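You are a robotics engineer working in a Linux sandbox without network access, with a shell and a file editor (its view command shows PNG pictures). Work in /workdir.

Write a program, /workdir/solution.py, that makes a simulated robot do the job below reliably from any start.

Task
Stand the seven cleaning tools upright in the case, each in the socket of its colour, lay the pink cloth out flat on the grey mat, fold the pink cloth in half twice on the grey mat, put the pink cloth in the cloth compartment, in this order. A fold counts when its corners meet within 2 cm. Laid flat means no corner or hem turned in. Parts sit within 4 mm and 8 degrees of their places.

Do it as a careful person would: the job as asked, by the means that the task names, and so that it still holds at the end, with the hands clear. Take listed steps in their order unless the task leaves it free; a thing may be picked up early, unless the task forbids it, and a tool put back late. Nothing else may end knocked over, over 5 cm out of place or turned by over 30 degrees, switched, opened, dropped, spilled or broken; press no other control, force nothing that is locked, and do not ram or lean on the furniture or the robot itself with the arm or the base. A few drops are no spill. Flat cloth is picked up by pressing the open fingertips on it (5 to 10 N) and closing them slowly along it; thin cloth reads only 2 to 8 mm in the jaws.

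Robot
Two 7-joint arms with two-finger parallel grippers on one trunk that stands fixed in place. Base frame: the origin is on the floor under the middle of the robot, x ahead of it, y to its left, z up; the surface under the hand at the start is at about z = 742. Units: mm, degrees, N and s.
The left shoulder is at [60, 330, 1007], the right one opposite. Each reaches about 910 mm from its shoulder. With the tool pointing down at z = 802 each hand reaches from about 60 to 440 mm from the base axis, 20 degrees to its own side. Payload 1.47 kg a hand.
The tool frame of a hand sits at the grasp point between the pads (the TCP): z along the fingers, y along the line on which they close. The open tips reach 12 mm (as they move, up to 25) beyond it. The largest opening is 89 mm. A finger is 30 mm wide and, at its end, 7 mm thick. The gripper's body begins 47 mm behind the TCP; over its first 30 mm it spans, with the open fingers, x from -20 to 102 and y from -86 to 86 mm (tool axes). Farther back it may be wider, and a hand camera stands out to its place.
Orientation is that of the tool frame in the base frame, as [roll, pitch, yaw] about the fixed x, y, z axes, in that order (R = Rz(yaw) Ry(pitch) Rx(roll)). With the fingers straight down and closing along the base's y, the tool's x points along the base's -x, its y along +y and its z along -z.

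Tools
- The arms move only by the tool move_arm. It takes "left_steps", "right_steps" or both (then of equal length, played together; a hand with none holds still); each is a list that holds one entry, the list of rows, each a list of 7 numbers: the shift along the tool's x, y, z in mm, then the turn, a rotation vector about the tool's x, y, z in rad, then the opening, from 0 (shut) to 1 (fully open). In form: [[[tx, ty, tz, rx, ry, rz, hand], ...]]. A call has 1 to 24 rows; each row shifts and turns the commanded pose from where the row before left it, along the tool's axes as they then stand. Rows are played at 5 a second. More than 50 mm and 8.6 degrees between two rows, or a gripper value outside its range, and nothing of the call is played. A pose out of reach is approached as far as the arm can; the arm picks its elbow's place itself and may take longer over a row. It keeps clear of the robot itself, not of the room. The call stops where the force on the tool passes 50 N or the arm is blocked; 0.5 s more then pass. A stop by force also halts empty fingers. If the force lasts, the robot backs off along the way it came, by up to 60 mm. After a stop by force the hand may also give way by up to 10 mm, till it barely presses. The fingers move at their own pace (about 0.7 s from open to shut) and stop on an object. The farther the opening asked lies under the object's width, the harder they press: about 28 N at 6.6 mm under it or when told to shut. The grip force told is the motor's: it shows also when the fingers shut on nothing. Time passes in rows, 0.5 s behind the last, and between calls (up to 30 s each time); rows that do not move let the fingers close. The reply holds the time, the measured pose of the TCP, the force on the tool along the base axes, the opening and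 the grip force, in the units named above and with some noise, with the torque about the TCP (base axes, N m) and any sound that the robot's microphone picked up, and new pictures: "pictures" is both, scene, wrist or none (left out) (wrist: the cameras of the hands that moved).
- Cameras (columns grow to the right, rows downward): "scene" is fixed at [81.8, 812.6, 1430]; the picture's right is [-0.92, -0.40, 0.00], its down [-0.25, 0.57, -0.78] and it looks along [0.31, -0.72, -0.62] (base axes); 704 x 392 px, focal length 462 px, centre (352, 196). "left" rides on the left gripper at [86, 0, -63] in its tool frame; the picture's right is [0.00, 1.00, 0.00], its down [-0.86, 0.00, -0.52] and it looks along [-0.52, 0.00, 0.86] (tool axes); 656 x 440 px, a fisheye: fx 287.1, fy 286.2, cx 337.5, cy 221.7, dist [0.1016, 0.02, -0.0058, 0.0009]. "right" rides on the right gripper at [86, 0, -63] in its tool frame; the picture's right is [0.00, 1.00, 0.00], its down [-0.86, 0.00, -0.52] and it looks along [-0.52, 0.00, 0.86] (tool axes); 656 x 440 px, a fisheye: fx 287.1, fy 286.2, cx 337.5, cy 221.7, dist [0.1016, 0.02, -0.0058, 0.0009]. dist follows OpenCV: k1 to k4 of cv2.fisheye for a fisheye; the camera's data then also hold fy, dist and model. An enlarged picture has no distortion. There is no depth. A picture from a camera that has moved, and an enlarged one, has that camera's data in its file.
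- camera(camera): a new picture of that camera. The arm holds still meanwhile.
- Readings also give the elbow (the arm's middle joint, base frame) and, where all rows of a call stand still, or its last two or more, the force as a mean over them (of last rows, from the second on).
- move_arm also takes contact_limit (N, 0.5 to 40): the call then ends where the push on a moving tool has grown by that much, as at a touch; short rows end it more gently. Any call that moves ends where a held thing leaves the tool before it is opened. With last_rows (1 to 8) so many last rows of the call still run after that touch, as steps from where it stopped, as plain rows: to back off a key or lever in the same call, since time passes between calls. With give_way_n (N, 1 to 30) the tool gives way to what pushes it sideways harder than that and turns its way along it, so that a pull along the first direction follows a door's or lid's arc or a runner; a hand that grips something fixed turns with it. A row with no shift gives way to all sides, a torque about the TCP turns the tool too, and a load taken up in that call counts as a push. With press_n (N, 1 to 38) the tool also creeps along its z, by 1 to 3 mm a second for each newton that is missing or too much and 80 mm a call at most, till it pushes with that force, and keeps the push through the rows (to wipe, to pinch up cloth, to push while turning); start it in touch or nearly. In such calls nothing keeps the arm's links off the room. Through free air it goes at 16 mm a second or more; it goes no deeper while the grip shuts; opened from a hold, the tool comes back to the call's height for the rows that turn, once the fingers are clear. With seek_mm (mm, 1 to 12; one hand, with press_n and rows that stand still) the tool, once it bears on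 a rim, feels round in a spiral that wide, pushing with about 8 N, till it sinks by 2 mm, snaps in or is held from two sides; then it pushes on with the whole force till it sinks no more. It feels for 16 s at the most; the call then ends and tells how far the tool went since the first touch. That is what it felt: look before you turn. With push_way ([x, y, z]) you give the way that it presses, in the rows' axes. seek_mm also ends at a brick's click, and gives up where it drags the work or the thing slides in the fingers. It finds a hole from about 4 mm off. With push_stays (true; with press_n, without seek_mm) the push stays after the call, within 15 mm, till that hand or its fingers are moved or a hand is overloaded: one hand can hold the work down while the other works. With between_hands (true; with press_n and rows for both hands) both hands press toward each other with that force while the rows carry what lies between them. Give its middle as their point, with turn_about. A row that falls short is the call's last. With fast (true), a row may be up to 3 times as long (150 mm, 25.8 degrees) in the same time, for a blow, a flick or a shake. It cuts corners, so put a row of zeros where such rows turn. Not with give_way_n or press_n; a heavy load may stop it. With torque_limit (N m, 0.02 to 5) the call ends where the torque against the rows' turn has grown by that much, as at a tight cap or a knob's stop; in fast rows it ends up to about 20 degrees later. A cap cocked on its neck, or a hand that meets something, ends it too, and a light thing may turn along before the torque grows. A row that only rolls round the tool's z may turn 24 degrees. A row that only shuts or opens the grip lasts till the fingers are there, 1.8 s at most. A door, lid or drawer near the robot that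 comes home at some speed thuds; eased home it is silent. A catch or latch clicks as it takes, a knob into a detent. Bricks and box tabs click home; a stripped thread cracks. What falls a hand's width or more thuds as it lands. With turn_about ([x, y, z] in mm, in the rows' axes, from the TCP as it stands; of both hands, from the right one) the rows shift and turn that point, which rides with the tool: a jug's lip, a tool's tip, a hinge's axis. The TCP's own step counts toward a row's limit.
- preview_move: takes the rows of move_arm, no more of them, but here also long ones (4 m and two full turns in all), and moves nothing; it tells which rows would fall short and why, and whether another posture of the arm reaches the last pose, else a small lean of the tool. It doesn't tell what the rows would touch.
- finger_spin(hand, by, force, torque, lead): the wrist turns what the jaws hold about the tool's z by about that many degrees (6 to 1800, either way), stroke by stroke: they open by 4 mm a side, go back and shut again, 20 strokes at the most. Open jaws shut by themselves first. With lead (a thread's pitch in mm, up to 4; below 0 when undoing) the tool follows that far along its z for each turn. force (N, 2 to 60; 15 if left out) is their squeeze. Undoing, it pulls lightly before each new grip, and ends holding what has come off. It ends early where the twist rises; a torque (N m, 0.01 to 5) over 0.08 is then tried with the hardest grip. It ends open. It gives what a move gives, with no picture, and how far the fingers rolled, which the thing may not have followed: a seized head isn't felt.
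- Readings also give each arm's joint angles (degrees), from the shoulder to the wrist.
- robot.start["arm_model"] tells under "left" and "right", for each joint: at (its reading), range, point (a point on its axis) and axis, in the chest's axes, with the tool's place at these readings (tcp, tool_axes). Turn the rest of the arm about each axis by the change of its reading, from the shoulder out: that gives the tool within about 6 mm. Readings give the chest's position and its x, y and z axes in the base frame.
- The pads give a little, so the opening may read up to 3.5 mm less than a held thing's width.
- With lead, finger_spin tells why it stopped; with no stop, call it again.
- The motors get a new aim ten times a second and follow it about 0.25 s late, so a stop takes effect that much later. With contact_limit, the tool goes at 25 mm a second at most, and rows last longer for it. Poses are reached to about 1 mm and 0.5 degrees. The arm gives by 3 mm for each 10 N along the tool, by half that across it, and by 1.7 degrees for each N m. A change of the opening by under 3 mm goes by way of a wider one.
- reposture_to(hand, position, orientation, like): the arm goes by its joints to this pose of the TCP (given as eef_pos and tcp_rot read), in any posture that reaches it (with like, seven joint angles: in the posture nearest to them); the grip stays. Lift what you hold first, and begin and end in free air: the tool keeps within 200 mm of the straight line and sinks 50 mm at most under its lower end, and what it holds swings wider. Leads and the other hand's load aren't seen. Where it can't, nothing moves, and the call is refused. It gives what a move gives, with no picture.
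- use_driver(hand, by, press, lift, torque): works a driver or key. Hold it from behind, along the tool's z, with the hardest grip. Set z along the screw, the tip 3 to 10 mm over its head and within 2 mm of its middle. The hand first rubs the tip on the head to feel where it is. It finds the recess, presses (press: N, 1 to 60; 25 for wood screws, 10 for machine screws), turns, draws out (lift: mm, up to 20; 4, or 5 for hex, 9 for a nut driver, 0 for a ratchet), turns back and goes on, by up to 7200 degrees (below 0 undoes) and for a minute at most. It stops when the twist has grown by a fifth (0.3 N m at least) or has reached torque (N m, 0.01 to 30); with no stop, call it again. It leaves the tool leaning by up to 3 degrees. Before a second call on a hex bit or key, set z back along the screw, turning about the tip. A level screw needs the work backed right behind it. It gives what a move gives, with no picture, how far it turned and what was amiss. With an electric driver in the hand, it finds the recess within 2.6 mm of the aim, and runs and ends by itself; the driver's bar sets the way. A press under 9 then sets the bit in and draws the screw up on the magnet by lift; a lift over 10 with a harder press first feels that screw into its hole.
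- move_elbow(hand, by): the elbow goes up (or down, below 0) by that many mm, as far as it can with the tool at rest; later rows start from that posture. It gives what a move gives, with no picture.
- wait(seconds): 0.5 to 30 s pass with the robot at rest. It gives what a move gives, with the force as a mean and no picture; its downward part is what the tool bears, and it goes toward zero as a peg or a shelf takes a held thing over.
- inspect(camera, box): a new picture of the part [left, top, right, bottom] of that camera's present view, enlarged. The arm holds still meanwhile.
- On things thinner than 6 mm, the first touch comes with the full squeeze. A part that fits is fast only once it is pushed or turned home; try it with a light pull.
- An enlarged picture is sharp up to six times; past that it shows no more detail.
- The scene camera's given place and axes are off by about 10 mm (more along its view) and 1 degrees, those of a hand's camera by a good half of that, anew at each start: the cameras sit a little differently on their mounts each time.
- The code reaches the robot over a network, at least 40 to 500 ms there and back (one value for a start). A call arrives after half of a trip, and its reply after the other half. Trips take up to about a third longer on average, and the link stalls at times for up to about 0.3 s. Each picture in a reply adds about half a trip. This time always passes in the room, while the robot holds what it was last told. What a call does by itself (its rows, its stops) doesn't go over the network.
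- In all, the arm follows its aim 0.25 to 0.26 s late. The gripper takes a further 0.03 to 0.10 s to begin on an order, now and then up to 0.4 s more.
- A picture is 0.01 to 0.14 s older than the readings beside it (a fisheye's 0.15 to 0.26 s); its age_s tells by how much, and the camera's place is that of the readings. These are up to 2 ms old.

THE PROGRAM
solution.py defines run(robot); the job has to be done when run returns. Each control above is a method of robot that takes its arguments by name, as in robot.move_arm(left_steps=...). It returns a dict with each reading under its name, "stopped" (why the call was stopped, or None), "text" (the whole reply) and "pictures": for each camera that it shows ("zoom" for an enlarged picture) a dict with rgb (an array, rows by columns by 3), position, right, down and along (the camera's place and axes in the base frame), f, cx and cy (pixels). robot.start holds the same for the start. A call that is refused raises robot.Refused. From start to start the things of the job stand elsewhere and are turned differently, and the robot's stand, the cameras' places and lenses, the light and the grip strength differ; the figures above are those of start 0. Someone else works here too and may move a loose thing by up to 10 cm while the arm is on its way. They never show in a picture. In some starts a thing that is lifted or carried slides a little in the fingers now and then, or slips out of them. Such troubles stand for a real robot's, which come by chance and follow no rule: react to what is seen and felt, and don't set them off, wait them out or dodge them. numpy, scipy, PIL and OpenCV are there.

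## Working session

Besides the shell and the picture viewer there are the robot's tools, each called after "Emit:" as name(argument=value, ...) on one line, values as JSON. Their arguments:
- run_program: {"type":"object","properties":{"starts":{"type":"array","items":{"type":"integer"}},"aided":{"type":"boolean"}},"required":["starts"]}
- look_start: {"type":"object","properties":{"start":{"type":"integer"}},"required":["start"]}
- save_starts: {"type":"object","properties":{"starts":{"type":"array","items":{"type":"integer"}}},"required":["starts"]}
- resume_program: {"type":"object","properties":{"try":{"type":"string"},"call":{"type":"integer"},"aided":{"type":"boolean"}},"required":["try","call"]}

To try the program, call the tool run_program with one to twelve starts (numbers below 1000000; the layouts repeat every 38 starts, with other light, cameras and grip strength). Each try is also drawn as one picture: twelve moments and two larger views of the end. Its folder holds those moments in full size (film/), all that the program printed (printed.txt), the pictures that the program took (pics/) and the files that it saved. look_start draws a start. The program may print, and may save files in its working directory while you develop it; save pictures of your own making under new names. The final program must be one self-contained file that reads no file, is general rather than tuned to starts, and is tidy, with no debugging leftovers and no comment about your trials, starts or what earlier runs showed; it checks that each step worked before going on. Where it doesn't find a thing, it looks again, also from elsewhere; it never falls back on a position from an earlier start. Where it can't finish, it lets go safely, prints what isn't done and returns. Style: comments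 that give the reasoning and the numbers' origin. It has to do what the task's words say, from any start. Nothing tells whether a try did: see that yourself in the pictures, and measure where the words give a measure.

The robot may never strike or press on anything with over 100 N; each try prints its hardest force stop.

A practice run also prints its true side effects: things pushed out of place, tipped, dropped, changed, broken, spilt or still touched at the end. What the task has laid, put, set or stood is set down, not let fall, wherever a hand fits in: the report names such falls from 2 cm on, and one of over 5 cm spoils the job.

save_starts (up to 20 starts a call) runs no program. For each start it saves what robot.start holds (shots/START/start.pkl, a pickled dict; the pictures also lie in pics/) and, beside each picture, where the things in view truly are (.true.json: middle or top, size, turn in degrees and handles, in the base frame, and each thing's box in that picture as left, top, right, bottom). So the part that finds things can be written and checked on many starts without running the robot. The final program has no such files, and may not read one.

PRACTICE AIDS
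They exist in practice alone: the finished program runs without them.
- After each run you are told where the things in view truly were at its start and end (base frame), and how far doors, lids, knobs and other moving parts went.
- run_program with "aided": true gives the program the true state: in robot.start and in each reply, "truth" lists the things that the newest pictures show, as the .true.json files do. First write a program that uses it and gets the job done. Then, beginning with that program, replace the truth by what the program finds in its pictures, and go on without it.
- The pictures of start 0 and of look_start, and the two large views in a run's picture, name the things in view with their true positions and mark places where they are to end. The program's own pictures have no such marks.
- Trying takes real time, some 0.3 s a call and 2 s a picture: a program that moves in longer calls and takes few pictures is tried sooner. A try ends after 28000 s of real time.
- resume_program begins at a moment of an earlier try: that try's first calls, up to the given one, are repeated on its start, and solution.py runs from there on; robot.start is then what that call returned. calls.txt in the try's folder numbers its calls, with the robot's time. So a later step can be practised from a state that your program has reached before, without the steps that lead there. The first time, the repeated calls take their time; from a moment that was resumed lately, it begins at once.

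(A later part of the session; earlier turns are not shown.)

```bash
cd /workdir; cat src/32_toolsee.py src/35_site.py src/40_tools.py
```

```text
# ------------------------------------------------------------------------------------------
# Seeing the tools
# ------------------------------------------------------------------------------------------
@dataclass(frozen=True)
class Tool:
    """Where a tool is. With arrays for foot and axis it stands for many guesses at once."""
    kind: Kind
    foot: np.ndarray        # the middle of its underside
    axis: np.ndarray

    @property
    def upright(self):
        return self.axis[2] > 0.9

    @property
    def frame(self):
        return Frame(self.foot[:2], 0.0 if self.upright else bearing(self.axis))

    def at(self, height):
        return self.foot + height * self.axis

    def carried(self, start, end):
        """Where it is once the hand that holds it has gone from one pose to the other."""
        return Tool(self.kind, end.to_base(start.to_local(self.foot)), end.axes @ start.axes.T @ self.axis)

    def distance(self, points):
        kind, offsets = self.kind, points - self.foot
        along = offsets @ self.axis
        aside = length(offsets - along[:, None] * self.axis)
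        # Caps jut out a little; on a shoulder sits a low cone, and then a neck of up to 8.5 mm.
        return np.minimum(outside(aside - kind.radius - 0.5, -along, along - min(kind.shoulder + 6, kind.height)),
                          outside(aside - 8.5, -along, along - kind.height))

    def surface(self, eye, heights, angles, beyond=0.0):
        """Points on its side (or that far beyond), at angles from the line that faces the eye."""
        across = unit(np.cross(self.axis, eye - self.foot))
        frame = np.stack(np.broadcast_arrays(np.cross(across, self.axis), across, self.axis), axis=-2)
        local = [[*(self.kind.radius + beyond) * toward(angle), height]
                 for height in heights for angle in angles]
        return self.foot[..., None, :] + np.array(local) @ frame

    def hull(self, beyond=0.0):
        heights = np.linspace(-beyond, self.kind.height + beyond, 9)
        return self.surface(np.zeros(3), heights, range(0, 360, 30), beyond)

    def likeness(self, view, match, lowest=0.0):
        """From 0 to 1: how well the colour in a picture fills this body, and ends at its edges."""
        body, eye = self.kind.body, view.position
        heights = np.linspace(lowest + 5, body - 5, 6)

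        def colour(*where):
            return view.sample(match, self.surface(eye, *where)).mean(axis=-1)

        spill = (2 * colour(heights, (-90, 90), 4) + colour([lowest - 9], (-25, 0, 25), 4)
                 + colour([self.kind.height - 4], [0], -self.kind.radius)) / 4
        # Seen from its end, the side is too narrow to tell anything.
        side_on = length(np.cross(unit(eye - self.at(body / 2)), self.axis))
        return np.maximum(colour(heights, (-45, 0, 45)) - 1.5 * spill, 0) * np.clip(side_on / 0.15 - 1, 0, 1)

    def edges(self, eye):
        """Points on the edges that the eye sees, and for each a direction along its edge."""
        rims = ((self.kind.radius, 1.0), *self.kind.rims)
        aside = length(np.cross(eye - self.foot, self.axis))
        points, further = [], []
        for (radius, height), (next_radius, next_height) in zip(rims, (*rims[1:], (0, 0))):
            beyond = radius - self.kind.radius
            arc = np.linspace(-70, 70, 15) if next_radius else np.arange(0, 360, 15)
            points.append(self.surface(eye, [height], arc, beyond))
            further.append(self.surface(eye, [height], arc + 1, beyond))
            if abs(next_radius - radius) < 0.5:     # a straight side, with its two outlines
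                grazing = np.degrees(np.arccos(min(radius / aside, 0.9)))
                heights = np.arange(height + 2, next_height - 1, 3)
                points.append(self.surface(eye, heights, (-grazing, grazing), beyond))
                further.append(points[-1] + self.axis)
        return np.concatenate(points), np.concatenate(further) - np.concatenate(points)


def fit_tool(view, place, doubts):
    """The tool's exact pose in a close picture, or None if it is not there. place(x) gives the
    pose for a few numbers x, each of which is mostly within its doubt of zero. The pose is
    the one whose edges cross the most contrast, searched in ever finer grids."""
    eye, count = view.position, len(doubts)
    kind = place(np.zeros(count)).kind
    channels = cv2.split(np.log(cv2.GaussianBlur(view.rgb, (0, 0), 1.0) + 25))
    grid = np.array(list(itertools.product(np.linspace(-1, 1, {2: 41, 3: 21, 4: 13}[count]), repeat=count)))
    x = np.zeros(count)
    for reach in (12.0, 4.0, 1.5, 0.5):
        points, along = place(x).edges(eye)
        across = unit(np.cross(eye - points, along))
        steps = np.arange(-2 * reach - 1, 2 * reach + 1, 0.1)
        lines = points[:, None] + steps[:, None] * across[:, None]
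        slopes = [gaussian_filter1d(view.sample(channel, lines), 2, order=1) / 0.1 for channel in channels]
        contrast = np.tanh(np.linalg.norm(slopes, axis=0) / 0.5)     # so that no edge outshouts the rest
        contrast = gaussian_filter1d(maximum_filter1d(contrast, 1 + 2 * int(reach / 2)), reach / 2)
        # How far each edge moves with each number; the grid is spread evenly over such moves.
        rates = np.stack([np.sum((place(x + step).edges(eye)[0] - points) * across, axis=1)
                          for step in np.eye(count)])
        spread = rates @ rates.T / len(points) + 0.16 * np.eye(count)
        changes = reach * grid @ np.linalg.inv(np.linalg.cholesky(spread))
        cells = np.clip(np.rint((changes @ rates - steps[0]) / 0.1).astype(int), 0, len(steps) - 1)
        scores = contrast[np.arange(len(points)), cells].mean(axis=1)
        scores -= 0.025 * np.sum(np.log1p(((x + changes) / doubts) ** 2), axis=1)
        x = x + changes[np.argmax(scores)]
    log('    fit', x, scores.max(), place(x).likeness(view, colour_match(view.rgb, kind)))
    # A tool scores about 0.7 (0.4 from its end) and clutter 0.3. The right colour adds to that,
    # and so does being just where it was expected.
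    support = 0.2 * place(x).likeness(view, colour_match(view.rgb, kind)) + 0.13 * (length(x) < 1.5)
    return place(x) if scores.max() + support > 0.45 else None


def refit_tool(view, tool):
    """A tool that stands or lies where it was, give or take a centimetre, or None."""
    if tool.upright:
        return fit_tool(view, lambda x: Tool(tool.kind, tool.foot + [*x, 0], UP), (10, 10))
    half = tool.kind.body / 2

    def place(x):
        axis = at_height(toward(bearing(tool.axis) + x[2]), 0)
        return Tool(tool.kind, tool.at(half) + [x[0], x[1], 0] - half * axis, axis)

    return fit_tool(view, place, (10, 10, 15))


def refit_held(view, tool, pose):
    """A held tool as it really sits: between flat pads it can slide and pivot, and across
    them it seems a little off by what is left of the camera's error."""
    pivot = (pose.to_base(TIP) - tool.foot) @ tool.axis

    def place(x):
        axis = Rotation.from_rotvec(x[3] * pose.axes[:, 1], degrees=True).apply(tool.axis)
        return Tool(tool.kind, tool.at(pivot) + pose.axes @ x[:3] - pivot * axis, axis)

    return fit_tool(view, place, (1, 1.5, 3, 1))


# ------------------------------------------------------------------------------------------
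# What stands where, and how much room a hand has among it
# ------------------------------------------------------------------------------------------
def finger_reach(gap):
    """How far the fingertips lie beyond the TCP; they swing back as they open."""
    return float(np.interp(gap, [0, 15, 30, 45, 60, 75, 89], [24.3, 25.2, 24.9, 23.4, 21, 17.2, 12.3]))


def corner_drop(tilt):
    """How far a fingertip's corner lies under its middle when the hand is tilted edgeways."""
    return 15 * abs(np.sin(np.radians(tilt)))


@lru_cache
def hand_points(hand, gap):
    """Points on the outside of the hand, in the tool's axes, from boxes round its parts."""
    pad, end, knuckle = gap / 2, finger_reach(gap), 52 + 0.38 * gap
    finger = [(-15, 15, pad, pad + 7, end - 15, end), (-15, 15, pad, pad + 13, end - 52, end - 15),
              (-9, 9, pad, pad + 23, end - 52, end - 28), (-10, 10, pad, (pad + 23 + knuckle) / 2, end - 60, end - 45),
              (-10, 10, pad, knuckle, end - 85, end - 58)]
    boxes = [(box, 5) for box in finger] + [((a, b, -d, -c, e, f), 5) for a, b, c, d, e, f in finger]
    x, y, z = hand.camera_at
    boxes += [((-27, 27, -52, 52, -90, -47), 9), ((-56, 45, -50, 50, -290, -75), 20),
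              ((x - 14, x + 28, y - 15, y + 15, z - 34, z + 10), 9), ((30, x, -6, 6, -115, z - 15), 12)]
    points = []
    for box, pitch in boxes:
        low, high = np.array(box[::2], float), np.array(box[1::2], float)
        lines = [np.linspace(a, b, int((b - a) / pitch) + 2) for a, b in zip(low, high)]
        solid = np.stack(np.meshgrid(*lines), axis=-1).reshape(-1, 3)
        points.append(solid[np.any((solid == low) | (solid == high), axis=1)])
    return np.concatenate(points)


class Site:
    """The latest knowledge of the table."""

    def __init__(self, rig):
        self.rig = rig
        self.case = self.mat = None
        self.tools = {}

    def socket(self, kind):
        """The tool as it is to stand."""
        return Tool(kind, at_height(self.case.to_base(kind.socket), CASE_FLOOR), UP)

    def packed(self, kind):
        tool = self.tools.get(kind)
        return tool is not None and tool.upright and length(tool.foot - self.socket(kind).foot) < 4

    def on_table(self, points, margin=0.0):
        local = self.mat.to_local(points)
        return np.all((local > TABLE_FROM_MAT[0] + margin) & (local < TABLE_FROM_MAT[1] - margin), axis=-1)

    def ground(self, points):
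        """The height of what a thing would rest on at these places."""
        def within(local, size):
            return np.all(np.abs(local) < size / 2, axis=-1)

        in_case = self.case.to_local(points)
        return np.select([within(in_case - COMPARTMENT_AT, COMPARTMENT_SIZE), within(in_case, CASE_SIZE),
                          within(self.mat.to_local(points), MAT_SIZE)], [CASE_FLOOR, CASE_TOP, MAT_Z], TABLE_Z)

    def case_distance(self, points):
        local = self.case.to_local(points)
        hollow = np.abs(local - COMPARTMENT_AT).max(axis=1) - COMPARTMENT_SIZE / 2
        solid = outside(*(np.abs(local) - CASE_SIZE / 2).T, points[:, 2] - CASE_TOP)
        return np.maximum(solid, np.minimum(-hollow, points[:, 2] - CASE_FLOOR))

    def fixed_clearance(self, points):
        """The least distance of these points from the table, the wall and the case."""
        wall = TABLE_FROM_MAT[1, 0] - self.mat.to_local(points)[:, 0].max()
        return min(points[:, 2].min() - TABLE_Z, wall, self.case_distance(points).min())

    def tool_clearance(self, points, ignore=None):
        return min((tool.distance(points).min() for tool in self.tools.values() if tool.kind is not ignore),
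                   default=np.inf)

    def clearance(self, points):
        return min(self.fixed_clearance(points), self.tool_clearance(points))

    def travel(self, hand, goal, gap=None, load=()):
        """Up, across and down, high enough to pass everything by 15 mm, also with the points
        of a load. The way across curves round the shoulder, where the arm can't go."""
        start = hand.pose
        points = np.concatenate([hand_points(hand, max(hand.gap, gap or 0)), start.to_local(np.reshape(load, (-1, 3)))])
        for height in min(start.tcp[2], goal.tcp[2]) + np.arange(0, 190, 10):
            ends = [[hand.heading(pose.tcp), length((pose.tcp - hand.shoulder)[:2]), max(pose.tcp[2], height),
                     wrap(pose.yaw, hand.heading(pose.tcp)), *pose.lean] for pose in (start, goal)]
            path = [hand.raised(Pose(at_height(hand.shoulder[:2] + radius * toward(heading), z), yaw, np.array(lean)), 0)
                    for heading, radius, z, yaw, *lean in np.linspace(*ends, 31)]
            if all(self.clearance(pose.to_base(points)) > 15 for pose in path):
                break
        self.rig.move(hand.to(path[0], stride=25))
        self.rig.move(*(hand.to(pose, gap) for pose in path[10::10]), hand.to(goal, stride=30))

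    def look_down(self, hand, place, distance=400, slant=0):
        self.rig.move(hand.to(hand.view_pose(at_height(place, TABLE_Z), distance, slant), OPEN))
        self.rig.settle()
        return hand.look()

    def search(self, hand, spot, name):
        """Looks at the table from one place after another on this hand's side."""
        for x, y in ((540, 220), (680, 300), (440, 150), (600, 60), (600, 450)):
            view = self.look_down(hand, (x, 80 + y * hand.side))
            found = spot(view)
            if found:
                return found
        raise Setback(f"the {name} was not found")

    def balance_white(self, hand):
        """The table round the case is neutral, so its colour is that of the light and camera."""
        view = hand.look()
        points = at_height(self.case.middle + 230 * toward(np.arange(0, 360, 2)), TABLE_Z)
        colours = np.stack([view.sample(channel, points) for channel in cv2.split(view.picture["rgb"])], axis=1)
        colours = colours[view.shows(points) & (colours.max(axis=1) < 250)].astype(float)
        if len(colours) > 10:
            light = colours[colours.min(axis=1) >= np.median(colours.min(axis=1))]
            hand.white = np.clip(np.median(light / light.mean(axis=1, keepdims=True), axis=0), 0.85, 1.15)

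    def calibrate(self, hand, views, doubt):
        """The given camera poses are off by more than the sockets' play. Seen from several
        sides and distances, the rings fix both the camera's true mount and the case."""
        sightings = []
        for distance, slant, twist in views:
            field = socket_field(self.case)
            self.rig.move(hand.to(hand.view_pose(field.mean(axis=0), distance, slant, twist, above=8)))
            self.rig.settle()
            if not sightings:
                self.balance_white(hand)
            view = hand.look_closely(field)
            rings = ring_middles(view, self.case)
            if len(rings) >= 3:
                sightings.append((view.picture, list(rings), view.project(at_height(list(rings.values()), CASE_TOP))))
        if len(sightings) < len(views) - 1:
            raise Setback("the rings were not seen well enough to calibrate")
        mount, case, errors = fit_mount(sightings, self.case, doubt)
        if errors.max() > 2:
            raise Setback("the views of the rings disagree")
        hand.mount = mount
        return case

    def survey(self):
        """Finds case and mat, and calibrates both cameras."""
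        rig, left, right = self.rig, self.rig.left, self.rig.right
        rig.rest(right)
        rig.rest(left)
        self.case = self.search(left, spot_case, "case")
        self.case = self.calibrate(left, ((380, 0, 0), (280, 0, 90), (220, -20, 0), (280, 0, -90), (330, 20, -20)), 30)
< truncated lines 284-342 >
...= rated(coloured(places + low * UP) - low * UP, UP)
        lying = rated(coloured(places + kind.radius * UP)[:, None] - low * level, level)
        # The more freedom a guess has, the better it has to fit.
        score, tool = max((1.5 * packed[0], self.socket(kind)), standing, (lying[0] - 0.1, lying[1]),
                          key=lambda entry: entry[0])
        return tool if score > least else None

    def find_tools(self):
        """Looks the table over until all the tools are found. Packed ones hide each other, so
        where there is doubt it looks at the sockets from close by, and then everywhere else."""
        hand, views = self.rig.left, []
        self.rig.rest(self.rig.right)
        self.rig.rest(hand)
        self.check_case(hand)
        for places, distance in ((self.mat.to_base([(-20, 580), (-90, 430), (-20, 280), (-90, 130)]), 400),
                                 (self.case.to_base([(-120, -70), (-120, 70)]), 290),
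                                 (self.mat.to_base([(60, -40), (160, 250), (160, 500)]), 400)):
            views += [self.look_down(hand, place, distance, slant=-12) for place in places]
            found = {kind: self.spot_tool(kind, views) for kind in KINDS}
            self.tools = {kind: tool for kind, tool in found.items() if tool}
            if all(tool and tool.foot[2] < CASE_TOP for tool in found.values()):
                return

    def check_neighbours(self, view, tool):
        """Makes sure that no other tool has been put near this one since the table was seen."""
        for kind, known in self.tools.items():
            if kind is not tool.kind and not self.packed(kind) and length(known.foot - tool.foot) < 220:
                seen = self.spot_tool(kind, [view, view], 0.7)
                if seen and seen.upright and length(seen.foot - known.foot) > 20 and refit_tool(view, seen):
                    raise Setback(f"the {kind.name} has been moved")


# ------------------------------------------------------------------------------------------
# Packing the tools
# ------------------------------------------------------------------------------------------
SOCKET_DEPTH = CASE_TOP - CASE_FLOOR
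SIDE_ROOM = 5.0     # between each open finger and the tool; neighbours stand from 18 mm away
GOOD_CLEARANCE = 4.0
TALLEST = max(kind.height for kind in KINDS)


@dataclass(frozen=True)
class Grip:
    """A way to hold a tool: the fingertips at a height on it, and the hand tilted from its axis
    toward the camera's side, about the line on which the fingers close."""
    hand: Hand
    kind: Kind
    tilt: float
    height: float

    @classmethod
    def for_packing(cls, hand, kind, tilt):
        """With 22 mm of the pads on the tool, as long as that leaves 5 mm over the case."""
        return cls(hand, kind, tilt, max(kind.shoulder - 22, SOCKET_DEPTH + 5 + corner_drop(tilt)))

    @property
    def gap(self):
        return 2 * (self.kind.radius + SIDE_ROOM)

    def pose(self, tool, yaw):
        """The hand's pose on the upright tool."""
        return Pose.putting(TIP, tool.at(self.height), yaw, self.tilt * toward(yaw))


class Packer:
    """Takes the tools to their sockets."""

    def __init__(self, site):
        self.site, self.rig = site, site.rig
        self.loads = {}     # for a hand that holds a tool: the tool and the hand's pose as taken

    # -------------------------------------------------------------------------- planning
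    def room(self, hand, pose, points, kind):
        """The hand's clearance at a pose on a tool, if it can get there and lift from there.
        The fingers are meant to come close to case and table, so 2 mm are enough for those."""
        if not (hand.reaches(pose) and hand.reaches(pose + 120 * UP)):
            return -np.inf
        points = pose.to_base(points)
        fixed = self.site.fixed_clearance(points)
        return min(self.site.tool_clearance(points, kind), fixed if fixed < 2 else np.inf)

    def best_yaw(self, grip, tool):
        """The clearance and yaw of the roomiest way round that an upright tool can be held."""
        points, options = hand_points(grip.hand, grip.gap), []
        for twist in range(-112, 113, 7):
            yaw = grip.hand.heading(tool.foot) + twist
            room = self.room(grip.hand, grip.pose(tool, yaw), points, tool.kind)
            options.append((min(room, 14) - abs(twist) / 60, room, yaw))
        return max(options)[1:]

    def choose_grip(self, tool):
        """The straightest grip with room and reach both at the tool and at its socket (or else
        the roomiest), and its clearance."""
        options = []
        for tilt, hand in itertools.product((0, 10, 20, -10, 30, -20, 38, 46), self.rig.hands):
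            grip = Grip.for_packing(hand, tool.kind, tilt)
            options.append((grip, min(self.best_yaw(grip, at)[0] for at in (tool, self.site.socket(tool.kind)))))
            if options[-1][1] >= GOOD_CLEARANCE:
                break
        return max(options, key=lambda option: option[1])

    def choose_order(self, kinds):
        """The usual order; but a hand that has to lean out over the near sockets to reach the
        far ones must fill those first."""
        site, known = self.site, self.site.tools

        def tightest(order):
            site.tools, rooms = dict(known), [GOOD_CLEARANCE]
            for kind in order:
                rooms += [self.choose_grip(known[kind])[1]] if known[kind].upright else []
                site.tools[kind] = site.socket(kind)
            site.tools = known
            return min(rooms)

        def lateness(kind, weight):
            return KINDS.index(kind) - weight * length(site.socket(kind).foot - self.rig.left.shoulder)

        if tightest(kinds) >= GOOD_CLEARANCE:
            return kinds
        return max((sorted(kinds, key=lambda kind: lateness(kind, weight)) for weight in (0, 0.03, 0.1, 1)), key=tightest)

    def free_places(self, kind):
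        """Places on the bare table with 40 mm of room round them; roomy ones in easy reach first."""
        site = self.site
        places = level_grid(site.mat.to_base(TABLE_FROM_MAT.mean(axis=0)), 400, TABLE_Z, 40).reshape(-1, 3)
        places = places[site.on_table(places, 60) & (site.ground(places) == TABLE_Z)]
        rooms = np.array([min(site.tool_clearance(place[None], kind), site.case_distance(place[None])[0],
                              site.mat.to_local(place)[1] - MAT_SIZE[1] / 2) for place in places])
        costs = np.abs(length(places - self.rig.left.shoulder) - 560) / 5 - np.minimum(rooms, 110)
        return [places[index] for index in np.argsort(costs) if rooms[index] > 40 + kind.radius]

    def grips_on_lying(self, tool, leans):
        """Each (grip, pose) with room on a lying tool. The fingers lean toward its foot by one
        of the given angles, with the camera toward its top (side 1) or toward its foot (-1)."""
        kind = tool.kind
        for (side, lean), share, hand in itertools.product(leans, (0.7, 0.5), self.rig.hands):
            grip = Grip(hand, kind, side * (90 - lean), share * kind.shoulder)
            fingers = -np.sin(np.radians(lean)) * tool.axis - np.cos(np.radians(lean)) * UP
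            past_axis = (kind.radius - 3 - corner_drop(lean)) / -fingers[2]
            pose = Pose.putting(TIP, tool.at(grip.height) + past_axis * fingers,
                                bearing(side * tool.axis), -lean * tool.axis[:2])
            if self.room(hand, pose, hand_points(hand, grip.gap), kind) > 2:
                yield grip, pose

    # -------------------------------------------------------------------------- moving
    def descend(self, hand, pose, heights):
        """Comes down on a pose in stages, each of which takes out what the last one missed.
        Going on downward keeps the play in the joints to one side."""
        for height in heights:
            self.rig.move(hand.to(pose + height * UP, stride=12))

    def held(self, hand):
        tool, pose = self.loads[hand]
        return tool.carried(pose, hand.pose)

    def take(self, grip, pose):
        """Takes a tool at about that pose. Someone may have moved it, or put another beside it,
        so the hand looks again from just above and feels its way down."""
        site, rig, hand, kind = self.site, self.rig, grip.hand, grip.kind
        rig.rest(rig.other(hand))
        expected = site.tools[kind]
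        over = expected.hull()[:, 2].max() + 20 + corner_drop(length(pose.lean)) - pose.to_base(TIP)[2]
        # A steeply tilted hand has its camera right over the tool, so it looks from further back.
        end_on = bool(expected.upright and length((pose.to_base(hand.camera_at) - expected.foot)[:2]) < 25)
        site.travel(hand, pose + over * UP + end_on * at_height(-55 * toward(pose.yaw), TALLEST - kind.height), grip.gap)
        rig.settle()
        site.check_neighbours(hand.look(), expected)
        tool = refit_tool(hand.look_closely(expected.hull(30)), expected)
        if tool is None:
            raise Setback(f"the {kind.name} is no longer where it was")
        pose = pose.moved_with(expected.frame, tool.frame)
        self.descend(hand, pose, end_on * [over + TALLEST - kind.height] + [over - 8, over - 14])
        if rig.move(hand.to(pose, stride=4), contact_limit=4) and hand.pose.tcp[2] > pose.tcp[2] + 4:
            raise Setback(f"the fingers met something on their way to the {kind.name}")
        rig.move(hand.to(gap=2 * kind.radius - 8, rows=2), hand.to(rows=2))
        if abs(hand.gap - 2 * kind.radius) > 4:
            raise Setback(f"the {kind.name} is not between the fingers")
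        self.loads[hand] = tool.carried(pose, hand.pose), hand.pose
        del site.tools[kind]

    def release(self, hand):
        tool, gap = self.held(hand), hand.gap + 2 * SIDE_ROOM
        del self.loads[hand]
        self.rig.move(hand.to(gap=gap), hand.to(rows=2))
        self.rig.move(hand.to(hand.pose + (tool.hull()[:, 2].max() + 30 - hand.tip[2]) * UP, stride=12))

    def set_down(self, hand, pose):
        """Lowers a held tool until it bears on what is under it, and lets go."""
        self.site.travel(hand, pose + 25 * UP, load=self.held(hand).hull())
        self.rig.move(hand.to(pose + -10 * UP, stride=2), contact_limit=3)
        self.release(hand)

    def insert(self, grip):
        site, rig, hand, kind = self.site, self.rig, grip.hand, grip.kind
        yaw = self.best_yaw(grip, site.socket(kind))[1]
        site.travel(hand, grip.pose(site.socket(kind), yaw) + (SOCKET_DEPTH + 30) * UP, load=self.held(hand).hull())
        # Seen from the same place, rings and tool share the camera's errors, which so cancel.
        rig.settle()
        if not site.follow_case(hand.look_closely(socket_field(site.case))):
            raise Setback("the case is no longer where it was")
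        tool = refit_held(hand.look_closely(self.held(hand).hull(20)), self.held(hand), hand.pose)
        if tool is None:
            raise Setback(f"the {kind.name} has shifted too far in the fingers")
        axis = tool.axis @ hand.pose.axes
        tilt = np.degrees(np.arctan2(axis[0], -axis[2]))
        home = Pose.putting(hand.pose.to_local(tool.foot), site.socket(kind).foot, yaw, tilt * toward(yaw))
        self.descend(hand, home + SOCKET_DEPTH * UP, (20, 12, 6))
        rig.move(hand.to(home + -8 * UP, stride=2), contact_limit=4)
        if hand.gap < 2 * kind.radius - 5:
            raise Slipped(f"the {kind.name} has left the fingers")
        if hand.pose.tcp[2] - home.tcp[2] > 6:      # it bears on the rim or binds
            rig.move(hand.to(rows=3), press_n=8, seek_mm=4, push_way=(-UP @ hand.pose.axes).tolist())
        log('inserted', kind.name, hand.pose.tcp - home.tcp)
        if hand.pose.tcp[2] - home.tcp[2] > SOCKET_DEPTH / 2:
            raise Setback(f"the {kind.name} did not go into its socket")
        self.release(hand)
        site.tools[kind] = site.socket(kind)

    def stand_up(self, tool):
        """Stands a fallen tool on a free place. The hand can't go level so near the table, so
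        it takes the tool at a slant and makes the quarter turn through the vertical. Where
        there is no room for that, the tool is first laid where there is."""
        kind, slants = tool.kind, ((1, 28), (-1, 45))
        places = self.free_places(kind)
        for (grip, pose), place in itertools.product(self.grips_on_lying(tool, slants), places):
            room, yaw = self.best_yaw(grip, Tool(kind, place, UP))
            if room > 3 * GOOD_CLEARANCE:
                self.take(grip, pose)
                foot = grip.hand.pose.to_local(self.held(grip.hand).foot)
                return self.set_down(grip.hand, Pose.putting(foot, place, yaw, grip.tilt * toward(yaw)))
        steep = list(itertools.product((1, -1), (0, 20, -20)))
        for (grip, pose), place, turn in itertools.product(self.grips_on_lying(tool, steep), places, range(0, 360, 45)):
            axis = at_height(toward(turn), 0)
            laid = Tool(kind, place + kind.radius * UP - kind.height / 2 * axis, axis)
            goal = pose.moved_with(tool.frame, laid.frame) + (laid.foot[2] - tool.foot[2]) * UP
            if (self.room(grip.hand, goal, hand_points(grip.hand, grip.gap), kind) > GOOD_CLEARANCE
                    and any(self.grips_on_lying(laid, slants))):
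                self.take(grip, pose)
                return self.set_down(grip.hand, goal)
        raise NoRoom(f"there is no way to stand the {kind.name} up")

    def let_go(self):
        """Puts back what a hand still holds, and takes the hands clear."""
        for hand in self.rig.hands:
            if hand in self.loads and hand.gap > hand.asked_gap + 3:
                self.set_down(hand, self.loads[hand][1])
            self.loads.pop(hand, None)
            if hand.tip[2] < TABLE_Z + 120:
                self.rig.move(hand.to(gap=max(hand.gap + 6, hand.asked_gap)), hand.to(hand.pose + 60 * UP, stride=12))
            self.rig.rest(hand)

    def step(self):
        """Looks the table over and packs what is loose. Tells whether all was packed already."""
        site = self.site
        site.find_tools()
        loose = [kind for kind in KINDS if kind in site.tools and not site.packed(kind)]
        if not loose and len(site.tools) < len(KINDS):
            raise Setback("not found: " + ", ".join(kind.name for kind in KINDS if kind not in site.tools))
        for kind in self.choose_order(loose):
            tool = site.tools[kind]
            # One that there is no room for may get some when the others are out of its way.
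            with suppress(NoRoom):
                if not tool.upright:
                    self.stand_up(tool)
                    break
                grip, room = self.choose_grip(tool)
                if room > 0:
                    self.take(grip, grip.pose(tool, self.best_yaw(grip, tool)[1]))
                    self.insert(grip)
        return not loose
```

```bash
cd /workdir; cat src/10_base.py src/20_rig.py; cat w/hooks.py w/exp4.py w/exp23.py w/exp25.py
```

```text
"""Packs the cleaning kit: seven tools into their sockets, then the cloth, spread and folded.

Everything is found with the two hand cameras, which are first calibrated on the case's
coloured rings. Every step is a loop of look, act, look again, so a thing that was moved or
that slipped is simply found anew. Lengths are in mm and angles in degrees, in the base frame.
"""
import itertools
from contextlib import suppress
from dataclasses import dataclass, replace
from functools import cached_property, lru_cache

import cv2
import numpy as np
from scipy.ndimage import gaussian_filter1d, map_coordinates, maximum_filter1d
from scipy.optimize import least_squares
from scipy.spatial import cKDTree
from scipy.spatial.transform import Rotation

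# ------------------------------------------------------------------------------------------
# The workplace and the things (sizes as measured; their places are always looked for)
# ------------------------------------------------------------------------------------------
TABLE_Z = 740.0
MAT_Z = 742.0
MAT_SIZE = np.array([380.0, 360.0])
TABLE_FROM_MAT = np.array([[-210.0, -192.0], [320.0, 650.0]])     # its corners; a wall is behind
CASE_SIZE = np.array([298.0, 188.0])
CASE_TOP = 770.0
CASE_FLOOR = 746.0
COMPARTMENT_AT = np.array([55.0, 0.0])     # in the case's axes, x along its length
COMPARTMENT_SIZE = 180.0
RING_WIDTH = 4.0
SOCKET_PLAY = 1.0                   # a socket's radius exceeds its tool's by this much
CLOTH_SIZE = 275.0                  # as it lies; it stretches to 280
HALF = CLOTH_SIZE / 2
CLOTH_HUE = 335.0
UP = np.array([0.0, 0.0, 1.0])


@dataclass(frozen=True)
class Kind:
    """A cleaning tool: a coloured cylinder with a neutral top, and the socket it belongs in."""
    name: str
    hue: float          # of body and ring, in white light
    socket: tuple       # in the case's axes
    radius: float
    rims: tuple         # (radius, height) of each edge round it, from the top of the body up

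    @property
    def body(self):
        return self.rims[0][1]

    @property
    def height(self):
        return self.rims[-1][1]

    @property
    def shoulder(self):
        """The height up to which it has its full width."""
        return max(height for radius, height in self.rims if radius >= self.radius)


KINDS = (       # in packing order: those held lowest go first, while there is most room
    Kind("green gel pot", 129, (-69, 23), 18, ((18.3, 44), (18.3, 54.5), (16.8, 56))),
    Kind("purple dropper bottle", 268, (-122, -62), 13, ((13, 52), (7, 58.5), (7, 68), (2.5, 79))),
    Kind("yellow keyboard brush", 42, (-69, 69), 10, ((10, 58), (8.2, 66), (8, 86))),
    Kind("blue screen spray", 222, (-122, 62), 16, ((16, 74), (8, 82), (6, 86), (6, 96), (5, 97))),
    Kind("teal lens pen", 181, (-69, -69), 9.5, ((9.8, 64), (9.8, 74.5), (8.3, 76))),
    Kind("orange swab tube", 19, (-69, -26), 12, ((12.3, 72), (12.3, 82.5), (10.8, 84))),
    Kind("red air duster", 2, (-122, 0), 17, ((17, 82), (8, 90), (6, 94), (6, 104), (5, 105))),
)


class Setback(Exception):
    """A step did not go as planned; its caller makes things safe, looks and tries again."""


class FellShort(Setback):
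    """An arm could not get to its pose, or was held off by the other one."""


class NoRoom(Setback):
    """No way to do a step has both room and reach; nothing has moved yet."""


class Astray(Setback):
    """The cloth has to be brought back to the middle of the mat."""


class Slipped(Setback):
    """What a hand held has left it."""


# ------------------------------------------------------------------------------------------
# Geometry
# ------------------------------------------------------------------------------------------
def toward(angle):
    """The level unit vector (or vectors) with that bearing."""
    angle = np.radians(angle)
    return np.stack([np.cos(angle), np.sin(angle)], axis=-1)


def bearing(vector):
    return float(np.degrees(np.arctan2(vector[1], vector[0])))


def wrap(angle, middle=0.0, period=360.0):
    """The equivalent angle nearest to middle."""
    return (angle - middle + period / 2) % period - period / 2 + middle


def length(vectors):
    return np.linalg.norm(vectors, axis=-1)


def unit(vectors):
    return vectors / np.maximum(np.linalg.norm(vectors, axis=-1, keepdims=True), 1e-9)


def at_height(points, z):
    points = np.asarray(points, float)[..., :2]
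    return np.concatenate([points, np.full(points.shape[:-1] + (1,), float(z))], axis=-1)


def swing(lean):
    """The rotation that swings what hangs down out along a level vector, by its length in degrees."""
    return Rotation.from_rotvec([lean[1], -lean[0], 0], degrees=True)


def outside(*excess):
    """The distance from a box or cylinder, given by how much a point exceeds each extent."""
    excess = np.array(excess)
    return np.linalg.norm(np.maximum(excess, 0), axis=0) + np.minimum(excess.max(axis=0), 0)


@dataclass(frozen=True)
class Frame:
    """Where something lies on the table and how it is turned."""
    middle: np.ndarray
    turn: float

    def to_base(self, local):
        return self.middle + np.asarray(local) @ toward([self.turn, self.turn + 90])

    def to_local(self, points):
        return (np.asarray(points)[..., :2] - self.middle) @ toward([self.turn, self.turn + 90]).T

    def corners(self, size):
        return self.to_base(np.array([[-1, -1], [1, -1], [1, 1], [-1, 1]]) * size / 2)


@dataclass(frozen=True)
class Pose:
    """A hand's pose. From straight down, with its camera on the side that yaw points to, the
    fingers swing out by lean. Unlike roll, pitch and yaw these numbers blend smoothly, and yaw
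    tells which way the wrist turns."""
    tcp: np.ndarray
    yaw: float
    lean: np.ndarray = (0.0, 0.0)

    @cached_property
    def axes(self):
        return (swing(self.lean) * Rotation.from_euler("xz", [180, self.yaw], degrees=True)).as_matrix()

    @classmethod
    def with_axes(cls, tcp, axes, rough_yaw):
        lean = np.degrees(np.arccos(np.clip(-axes[2, 2], -1, 1))) * toward(bearing(axes[:, 2]))
        return cls(tcp, wrap(bearing(swing(-lean).apply(axes[:, 0])), rough_yaw), lean)

    @classmethod
    def putting(cls, local, point, yaw, lean=(0.0, 0.0)):
        """The pose that puts a point given in the tool's axes on a point in the room."""
        return cls(point - cls(point, yaw, lean).axes @ local, yaw, lean)

    def __add__(self, shift):
        return Pose(self.tcp + shift, self.yaw, self.lean)

    def moved_with(self, start, end):
        """The same pose on a thing that has moved from one frame on the table to another."""
        turn = Frame(np.zeros(2), end.turn - start.turn)
        return Pose(at_height(end.to_base(start.to_local(self.tcp)), self.tcp[2]),
                    self.yaw + turn.turn, turn.to_base(self.lean))

    def to_base(self, local):
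        return self.tcp + np.asarray(local) @ self.axes.T

    def to_local(self, points):
        return (points - self.tcp) @ self.axes


# ------------------------------------------------------------------------------------------
# Pictures
# ------------------------------------------------------------------------------------------
class View:
    """A picture with its camera, corrected by mount (a shift and a turn in the camera's axes)
    and by white (the colour in which it shows a neutral surface)."""

    def __init__(self, picture, mount, white=1.0):
        self.picture, self.white = picture, white
        given = np.array([picture["right"], picture["down"], picture["along"]])
        self.position = picture["position"] + mount[:3] @ given
        self.axes = Rotation.from_rotvec(mount[3:] @ given, degrees=True).apply(given)
        self.focal = np.array([picture["f"], picture.get("fy", picture["f"])])
        self.centre = np.array([picture["cx"], picture["cy"]]) - 0.75       # as array indices
        self.size = np.array(picture["rgb"].shape[1::-1])

    @cached_property
    def rgb(self):
        return (np.asarray(self.picture["rgb"]) / self.white).astype(np.float32)

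    def _image_radius(self, angle):
        if self.picture.get("model") != "fisheye":
            return np.tan(np.minimum(angle, 1.5))
        return angle * np.polyval([*self.picture["dist"][::-1], 1.0], angle ** 2)

    def project(self, points):
        seen = (np.asarray(points) - self.position) @ self.axes.T
        angle = np.arctan2(length(seen[..., :2]), seen[..., 2])
        return self.centre + self.focal * unit(seen[..., :2]) * self._image_radius(angle)[..., None]

    def on_level(self, pixels, z):
        """Where the rays of these pixels meet the level z."""
        offset = (pixels - self.centre) / self.focal
        angles = np.linspace(0, 1.5, 1500)
        angle = np.interp(length(offset), self._image_radius(angles), angles)[..., None]
        rays = np.concatenate([unit(offset) * np.sin(angle), np.cos(angle)], axis=-1) @ self.axes
        return self.position + rays * (z - self.position[2]) / rays[..., 2:]

    def shows(self, points):
        pixels = self.project(points)
        return np.all((pixels >= 0) & (pixels <= self.size - 1), axis=-1)

    def sample(self, image, points):
        """A one-channel image's values where these points appear (0 outside the picture)."""
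        pixels = self.project(points)
        return map_coordinates(image, [pixels[..., 1], pixels[..., 0]], order=1)

    def resample(self, image, grid):
        """The image as it falls on a grid of points, such as that of level_grid."""
        pixels = self.project(grid).astype(np.float32)
        return cv2.remap(image, pixels[..., 0], pixels[..., 1], cv2.INTER_LINEAR)


def level_grid(middle, half, z, pitch):
    """A square of points round middle; x grows with the column and y with the row."""
    steps = np.arange(-half, half + pitch / 2, pitch)
    return at_height(np.stack(np.meshgrid(steps, steps), axis=-1) + middle[:2], z)


def peak(image):
    return np.unravel_index(np.argmax(image), image.shape)


# ------------------------------------------------------------------------------------------
# The robot
# ------------------------------------------------------------------------------------------
OPEN = 89.0
STRIDE = 48.0       # mm and degrees per row, just under the limits of move_arm
SWING = 8.3
ROWS_PER_CALL = 24
TIP = np.array([0.0, 0.0, 25.0])    # between the fingertips of a hand opened by up to 40 mm
# From the arm model: the last bend lies 247 mm behind the TCP and 76 mm off the tool's axis,
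# and gets at most 649 mm from the shoulder. Near that end the arm is slow, so less is used.
WRIST_BACK, WRIST_ASIDE, ARM_LENGTH = 247.0, 76.0, 636.0
UPPER_ARM, FOREARM, ARM_FOLDED = 297.0, 352.0, 200.0
NEAREST = 250.0         # the hand meets its own arm when it comes much nearer to the shoulder
WRIST_TURN = 160.0      # the last joint turns 175 degrees either way; the elbow's swing uses some
EASY_POSTURE = [-20, -27, 0, 130, 0, 75, 0]     # elbow up, wrist mid-range


class Hand:
    """One arm with its gripper and camera."""

    def __init__(self, rig, name, side):
        self.rig, self.name, self.side = rig, name, side
        self.shoulder = np.array([60.0, 330.0 * side, 1007.0])
        self.asked_gap = OPEN
        self.mount, self.white = np.zeros(6), np.ones(3)
        view = View(rig.robot.start["pictures"][name], self.mount)
        self.camera_at = self.pose.to_local(view.position)
        self.camera_axes = view.axes @ self.pose.axes

    def reading(self, name):
        return self.rig.reply[f"{self.name}_{name}"]

    @property
    def gap(self):
        return self.reading("finger_gap")

    @property
    def pose(self):
        tcp = np.array(self.reading("eef_pos"), float)
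        axes = Rotation.from_euler("xyz", self.reading("tcp_rot"), degrees=True).as_matrix()
        # The last joint tells how far the wrist is wound up from the arm's own direction.
        wound = self.heading(tcp) + self.side * self.reading("joint angles")[6]
        return Pose.with_axes(tcp, axes, wound)

    @property
    def tip(self):
        return self.pose.to_base(TIP)

    @property
    def rest_pose(self):
        """High, near and on its own side: out of the other hand's way and view."""
        return Pose(np.array([360.0, 500.0 * self.side, 1030.0]), 25.0 * self.side)

    def heading(self, point):
        return bearing(point[:2] - self.shoulder[:2])

    def reaches(self, pose, spare=0.0):
        back = pose.to_local(self.shoulder) + WRIST_BACK * UP
        span = np.hypot(back[2], length(back[:2]) - WRIST_ASIDE)
        wound = abs(wrap(pose.yaw - self.heading(pose.tcp)))
        # With the hand in line with the forearm the wrist would have to flip, so keep it bent.
        # The raised elbow makes the forearm up to 62 degrees steeper than the arm as a whole.
        bend = (np.degrees(np.arctan2(length(back[:2]) - WRIST_ASIDE, -back[2]))
                - np.interp(span, [200, 400, 600, 650], [62, 55, 28, 10]))
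        clear = length((pose.to_base(-120 * UP) - self.shoulder)[:2]) >= NEAREST
        return ARM_FOLDED <= span <= ARM_LENGTH - spare and wound <= WRIST_TURN and bend >= 12 and clear

    def to(self, pose=None, gap=None, stride=STRIDE, rows=1):
        """One leg of a move. Those of the two hands are played together when joined by |."""
        return {self: (pose, gap, stride, rows)}

    def tip_pose(self, point, yaw, lean=(0.0, 0.0)):
        """The fingertips at point, with a lean as near to this one as the arm allows."""
        for extra in sorted(range(-45, 91, 3), key=abs):
            pose = Pose.putting(TIP, point, yaw, lean + extra * toward(self.heading(point)))
            if self.reaches(pose):
                return pose
        raise Setback(f"the {self.name} hand can't reach {np.round(point)}")

    def raised(self, pose, by):
        """That pose higher up, leaning out further if the arm needs it."""
        return self.tip_pose(pose.to_base(TIP) + by * UP, pose.yaw, pose.lean)

    def view_pose(self, target, distance, slant=0.0, twist=0.0, above=14.0, aside=0.0):
        """A pose whose camera sees target from that distance, from slant degrees off the
        vertical on the shoulder's side (or as near to that as the arm gets) and aside to the right.
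        The target shows above the picture's middle, since the fingers fill the lower part."""
        heading = self.heading(target)
        sight = np.array([0, -np.sin(np.radians(above)), np.cos(np.radians(above))]) @ self.camera_axes
        upright = Pose(target, heading + twist).axes @ sight
        own_lean = np.degrees(np.arccos(-upright[2])) * unit(upright[:2])
        for further, angle in itertools.product((0, 50, 100, 150, 200),
                                                sorted(range(-36, 57, 4), key=lambda a: abs(a - slant))):
            pose = Pose.putting(self.camera_at + (distance + further) * sight, target, heading + twist,
                                angle * toward(heading) + aside * toward(heading + 90) - own_lean)
            if self.reaches(pose, spare=10):
                return pose
        raise Setback(f"the {self.name} hand can't get a view of {np.round(target)}")

    def look(self):
        return View(self.rig.robot.camera(camera=self.name)["pictures"][self.name], self.mount, self.white)

    def look_closely(self, points):
        """An enlarged picture that takes in these points, as far as they are in view."""
        pose = self.pose
        right, down, along = self.camera_axes @ pose.axes.T
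        whole = View(dict(self.rig.robot.start["pictures"][self.name], right=right, down=down,
                          along=along, position=pose.to_base(self.camera_at)), self.mount)
        pixels = whole.project(points).reshape(-1, 2)
        low = np.clip(pixels.min(axis=0) - 4, 0, whole.size - 40)
        high = np.clip(pixels.max(axis=0) + 4, low + 39, whole.size - 1)
        reply = self.rig.robot.inspect(camera=self.name, box=[int(v) for v in (*low, *high)])
        return View(reply["pictures"]["zoom"], self.mount, self.white)


class Rig:
    """Turns poses into the robot's rows and keeps its latest readings."""

    def __init__(self, robot):
        self.robot = robot
        self.reply = robot.start
        self.left, self.right = self.hands = Hand(self, "left", 1), Hand(self, "right", -1)

    def other(self, hand):
        return self.right if hand is self.left else self.left

    def _rows(self, legs):
        """Rows for each hand that takes part, and the pose that each row ends in."""
        hands = [hand for hand in self.hands if any(hand in leg for leg in legs)]
        states = {hand: [np.r_[hand.pose.tcp, hand.pose.yaw, hand.pose.lean, hand.asked_gap]]
                  for hand in hands}
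        for leg in legs:
            ends = {hand: states[hand][-1].copy() for hand in hands}
            count = 1
            for hand, (pose, gap, stride, rows) in leg.items():
                if pose is not None:
                    ends[hand][:6] = *pose.tcp, wrap(pose.yaw, hand.heading(pose.tcp)), *pose.lean
                if gap is not None:
                    ends[hand][6] = gap
                change = ends[hand] - states[hand][-1]
                count = max(count, rows, length(change[:3]) / stride,
                            (abs(change[3]) + length(change[4:6])) / SWING)
            for hand in hands:
                states[hand] += list(np.linspace(states[hand][-1], ends[hand], int(np.ceil(count)) + 1)[1:])
        rows, poses = {}, {}
        for hand in hands:
            path = [Pose(state[:3], state[3], state[4:6]) for state in states[hand]]
            rows[hand] = [np.r_[a.to_local(b.tcp), Rotation.from_matrix(a.axes.T @ b.axes).as_rotvec(),
                                np.clip(state[6] / OPEN, 0, 1)].round(6).tolist()
                          for a, b, state in zip(path, path[1:], states[hand][1:])]
            poses[hand] = path[1:]
        return rows, poses

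    def _raise_elbows(self, legs):
        """Move by move an elbow sags outward. Reaching out from there would wind the shoulder
        up to its stop, so the elbow is raised before a long move."""
        for hand in self.hands:
            goals = [leg[hand][0] for leg in legs if hand in leg and leg[hand][0]]
            lift, roll = np.radians(hand.reading("joint angles")[1:3])
            sag = np.degrees(np.arcsin(abs(np.sin(lift) * np.sin(roll))))
            wound_up = lift < 0 and np.cos(roll) < 0
            if sag > 20 and not wound_up and any(length(goal.tcp - hand.pose.tcp) > 100 for goal in goals):
                self.reply = self.robot.move_elbow(hand=hand.name, by=200)

    def move(self, *legs, **options):
        """Plays the legs. Returns whether a touch (contact_limit) ended them early; any other
        early end is a Setback."""
        if not options:
            self._raise_elbows(legs)
        rows, poses = self._rows(legs)
        count = len(next(iter(rows.values())))
        # Rows go on from the commanded pose, which a loaded arm misses by up to 1 mm per N.
        leeway = {hand: 15 + length(np.array(hand.reading("force"))) for hand in rows}
        for first in range(0, count, ROWS_PER_CALL):
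            last = min(first + ROWS_PER_CALL, count)
            steps = {f"{hand.name}_steps": [rows[hand][first:last]] for hand in rows}
            self.reply = self.robot.move_arm(**steps, **options)
            stopped = self.reply["stopped"]
            if stopped and ("as much as was asked" in stopped or "seek_mm" in options):
                return True
            if stopped:
                raise (Slipped if "left the tool" in stopped else Setback)(stopped)
            for hand in rows:
                # A row out of reach ends a call without a stop. Pressing moves the hand too.
                if "press_n" not in options and length(hand.pose.tcp - poses[hand][last - 1].tcp) > leeway[hand]:
                    raise FellShort(f"the {hand.name} arm fell short")
                hand.asked_gap = rows[hand][last - 1][6] * OPEN
        return False

    def settle(self):
        """The arm lags by 0.25 s and a picture is as old again, so wait before measuring."""
        self.reply = self.robot.wait(seconds=0.5)

    def rest(self, hand):
        """Takes an empty hand up and aside, and undoes any twist that its arm has gathered."""
        pose = hand.rest_pose
        if hand.pose.tcp[2] < 940:
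            with suppress(FellShort):       # the other arm may be overhead
                self.move(hand.to(hand.raised(hand.pose, 950 - hand.pose.tcp[2])))
        twist = np.abs(np.subtract(hand.reading("joint angles"), EASY_POSTURE))[[0, 2, 4, 6]]
        if np.any(twist > [120, 90, 70, 130]):
            angles = Rotation.from_matrix(pose.axes).as_euler("xyz", degrees=True)
            self.reply = self.robot.reposture_to(hand=hand.name, position=pose.tcp.tolist(),
                                                 orientation=angles.tolist(), like=EASY_POSTURE)
        if length(hand.pose.tcp - pose.tcp) > 20 or hand.asked_gap < OPEN - 1:
            self.move(hand.to(pose, OPEN))


def keep(v,h,tag='p',**k):
    pickle.dump(dict(pic={k: x for k, x in v.picture.items() if k != 'rgb'}, png=cv2.imencode('.png', v.picture['rgb'])[1], position=v.position, axes=v.axes, white=v.white, tip=h.tip, yaw=h.pose.yaw, truth=ctruth(), **k), open(tag+'%04d.pkl' % _N[0], 'wb')); shot(v,tag)
_LAST=[None]; _HOLD=[None]; _BOOK=[None]
def rel(site,name,goal,hands=None):
    if hands:
        T=np.array([h.tip for h in hands]); sceneshot(site, np.r_[T+[100,100,30],T-[100,100,-30],at_height(T+[100,100,0],742),at_height(T-[100,100,0],742)])
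    else: site.rig.robot.camera(camera='scene')
    C=ctruth(); log(name,'max',max(cspread()[0],default=0),np.c_[goal.to_local(C),C[:,2]-742].round().astype(int).tolist(),'top',TRUTH['pink cloth']['top_z']-742)
_pre(Handler,'lay',lambda s,hold,g,path:path==PACKET_PATH and (_HOLD.__setitem__(0,(hold,g)),rel(s.site,'hang',hold.frame,list(hold.poses))))
_hook(Handler,'lay',lambda r,s,hold,g,path:path==FOLD_PATH and rel(s.site,'ONCE',g))
_hook(Folder,'fold_once',lambda r,s,o:rel(s.site,'FOLDED',s.site.mat))
_hook(Folder,'scoop',lambda r,s,p:(rel(s.site,'scooped %.1f'%s.rig.right.gap,s.site.mat),shot(s.rig.right.look())))
_hook(Folder,'fold_again',lambda r,s,o:rel(s.site,'FOLDED',s.site.mat))
_hook(Folder,'tuck_in',lambda r,s:log('STOWED',r,cspread(),(s.site.case.to_local(ctruth())-COMPARTMENT_AT).round().tolist()))
def tipshot(h): pass
def _limit(s,*a):
    if _SIM[0]>LIMIT: raise TimeoutError
_pre(Folder,'spread',_limit); _pre(Folder,'draw_out',_limit)
LIMIT=9999
_run=run
def run(robot):
    try: _run(Spy(robot))
    except TimeoutError: log('TIME')
    except Exception: log(traceback.format_exc())
LIMIT=800
def run(robot):
    site=resumed(robot,*CFG); f=Folder(site); rig=site.rig; hand=rig.left
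    try:
        o=f.look(); f.trails=[180,90]; f.stow(o); hold,goal=_HOLD[0]
        rel(site,'released',goal)
        for d in (25,8):
            P=hold.at(goal,d,4); rig.move(together(P,45,gap=0)); f.press(P,6); rel(site,'patting',goal); rig.move(together(P,25,stride=10),together(P,80)); rel(site,'patted',goal)
        f.is_stowed(); sceneshot(site,level_grid(site.case.to_base(COMPARTMENT_AT),90,750,90).reshape(-1,3))
    except Exception:
        log(traceback.format_exc())
def run(robot):
    site=resumed(robot,*CFG); f=Folder(site); rig=site.rig; hand=rig.left
    def near(name):
        hold,goal=_HOLD[0]; rel(site,name,goal); rig.settle(); shot(hand.look_closely(level_grid(goal.to_base((10,0)),40,752,40)))
    _hook(Handler,'lay',lambda *a:near('ST laid')); _hook(Handler,'release',lambda *a:near('ST released'))
    _hook(Folder,'pat',lambda r,s,h,fr,*a:a and near('ST patted'))
    try:
        o=f.look(); f.trails=[180,90]; f.stow(o)
        hold,goal=_HOLD[0]
        P=hold.at(goal,8,8); rig.move(together(P,50,gap=8,rows=4)); f.press(P,3); rel(site,'ST pressing',goal); rig.move(hand.to(gap=34,rows=6),press_n=3); rel(site,'ST opened',goal); rig.move(together(P,40,stride=10),together(P,70,gap=66)); near('ST smoothed')
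        f.is_stowed()
    except Exception:
        log(traceback.format_exc())
```

```bash
cd /workdir; ls runs/081_start57 | head -20; cut -c1-200 runs/081_start57/log.txt | grep -v '^ ' | grep -iE 'teal|Setback|Slipped' | head -60
```

```text
calls.txt
film
film.png
log.txt
pics
printed.txt
solution.py
[55 84s]   spot teal lens pen 4 [ -0.4 -10.8  -0.5]LYING[-0.1 -1.   0. ]
[80 121s] PRINT Setback: the purple dropper bottle is no longer where it was
[99 146s]   spot teal lens pen 4 [ -0.4 -10.8  -0.5]LYING[-0.1 -1.   0. ]
[160 242s] grip teal lens pen l 62
[165 248s]   refit teal lens pen [-0.7  0.4  0. ] [  1.9 -10.6  -0.5]LYING[-0. -1.  0.]
[191 288s]   spot teal lens pen 4 [ 1.2 17.7  0. ]
[191 288s] grip teal lens pen l 10
[196 297s]   refit teal lens pen [ -0.7 -16.5   0. ] [0.5 1.2 0. ]
[205 311s]   held teal lens pen [ 0.6 -1.6 -1.5]
[209 319s] inserted teal lens pen [-0.5 -0.1  0.4]
[268 408s]   spot teal lens pen 4 [ 1.2 -8.3 24. ]
[274 418s]   spot teal lens pen 6 [ 1.2 -5.3 24. ]
[283 433s]   spot teal lens pen 9 [ 1.2 -5.3 24. ]
[283 433s] grip teal lens pen l 10
[288 449s]   refit teal lens pen [1.6 3.4 0. ] [ 2.8 -1.9 24. ]
[292 455s] PRINT Setback: the teal lens pen is not between the fingers
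[310 479s]   spot teal lens pen 4 [ 0.2 -7.3 24. ]
[316 488s]   spot teal lens pen 6 [ 0.2 -4.3 24. ]
[326 504s]   spot teal lens pen 9 [ 0.2 -4.3 24. ]
[326 504s] grip teal lens pen l 10
[331 521s]   refit teal lens pen [2.4 3.  0. ] [ 2.6 -1.3 24. ]
[335 527s] PRINT Setback: the teal lens pen is not between the fingers
[353 552s]   spot teal lens pen 4 [ 0.2 -8.3 24. ]
[360 563s]   spot teal lens pen 6 [ 0.2 -5.3 24. ]
[369 577s]   spot teal lens pen 9 [ 0.2 -5.3 24. ]
[369 577s] grip teal lens pen l 10
[374 593s]   refit teal lens pen [2.4 2.9 0. ] [ 2.7 -2.4 24. ]
[378 600s] PRINT Setback: the teal lens pen is not between the fingers
[397 623s]   spot teal lens pen 4 [ 0.2 -8.3 24. ]
[403 633s]   spot teal lens pen 6 [ 0.2 -5.3 24. ]
[413 649s]   spot teal lens pen 9 [ 0.2 -5.3 24. ]
[413 649s] grip teal lens pen l 10
[418 664s]   refit teal lens pen [2.4 3.2 0. ] [ 2.6 -2.1 24. ]
[422 671s] PRINT Setback: the teal lens pen is not between the fingers
[440 693s]   spot teal lens pen 4 [ 0.2 -8.3 24. ]
[446 703s]   spot teal lens pen 6 [ 0.2 -5.3 24. ]
[456 720s]   spot teal lens pen 9 [ 0.2 -5.3 24. ]
[456 720s] grip teal lens pen l 10
[461 736s]   refit teal lens pen [2.7 2.8 0. ] [ 2.9 -2.5 24. ]
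[465 742s] PRINT Setback: the teal lens pen is not between the fingers
[483 765s]   spot teal lens pen 4 [ 0.2 -8.3 24. ]
[490 776s]   spot teal lens pen 6 [ 0.2 -5.3 24. ]
[499 790s]   spot teal lens pen 9 [ 0.2 -5.3 24. ]
[499 790s] grip teal lens pen l 10
[504 806s]   refit teal lens pen [2.7 3.1 0. ] [ 2.9 -2.2 24. ]
[508 813s] PRINT Setback: the teal lens pen is not between the fingers
[527 837s]   spot teal lens pen 4 [ 0.2 -8.3 24. ]
[533 847s]   spot teal lens pen 6 [ 0.2 -5.3 24. ]
[543 864s]   spot teal lens pen 9 [ 0.2 -5.3 24. ]
[543 864s] grip teal lens pen l 10
[548 880s]   refit teal lens pen [1.2 5.9 0. ] [ 1.4  0.6 24. ]
[552 887s] PRINT Setback: the teal lens pen is not between the fingers
[570 911s]   spot teal lens pen 4 [ 3.2 -8.3 24. ]
[576 920s]   spot teal lens pen 6 [ 0.2 -2.3 24. ]
[586 937s]   spot teal lens pen 9 [ 0.2 -2.3 24. ]
[586 937s] grip teal lens pen l 10
[591 953s]   refit teal lens pen [0.7 3.7 0. ] [ 1.   1.4 24. ]
[595 959s] PRINT Setback: the teal lens pen is not between the fingers
[613 986s]   spot teal lens pen 4 [ 0.2 -7.3 24. ]
[619 995s]   spot teal lens pen 6 [ 0.2 -4.3 24. ]
```

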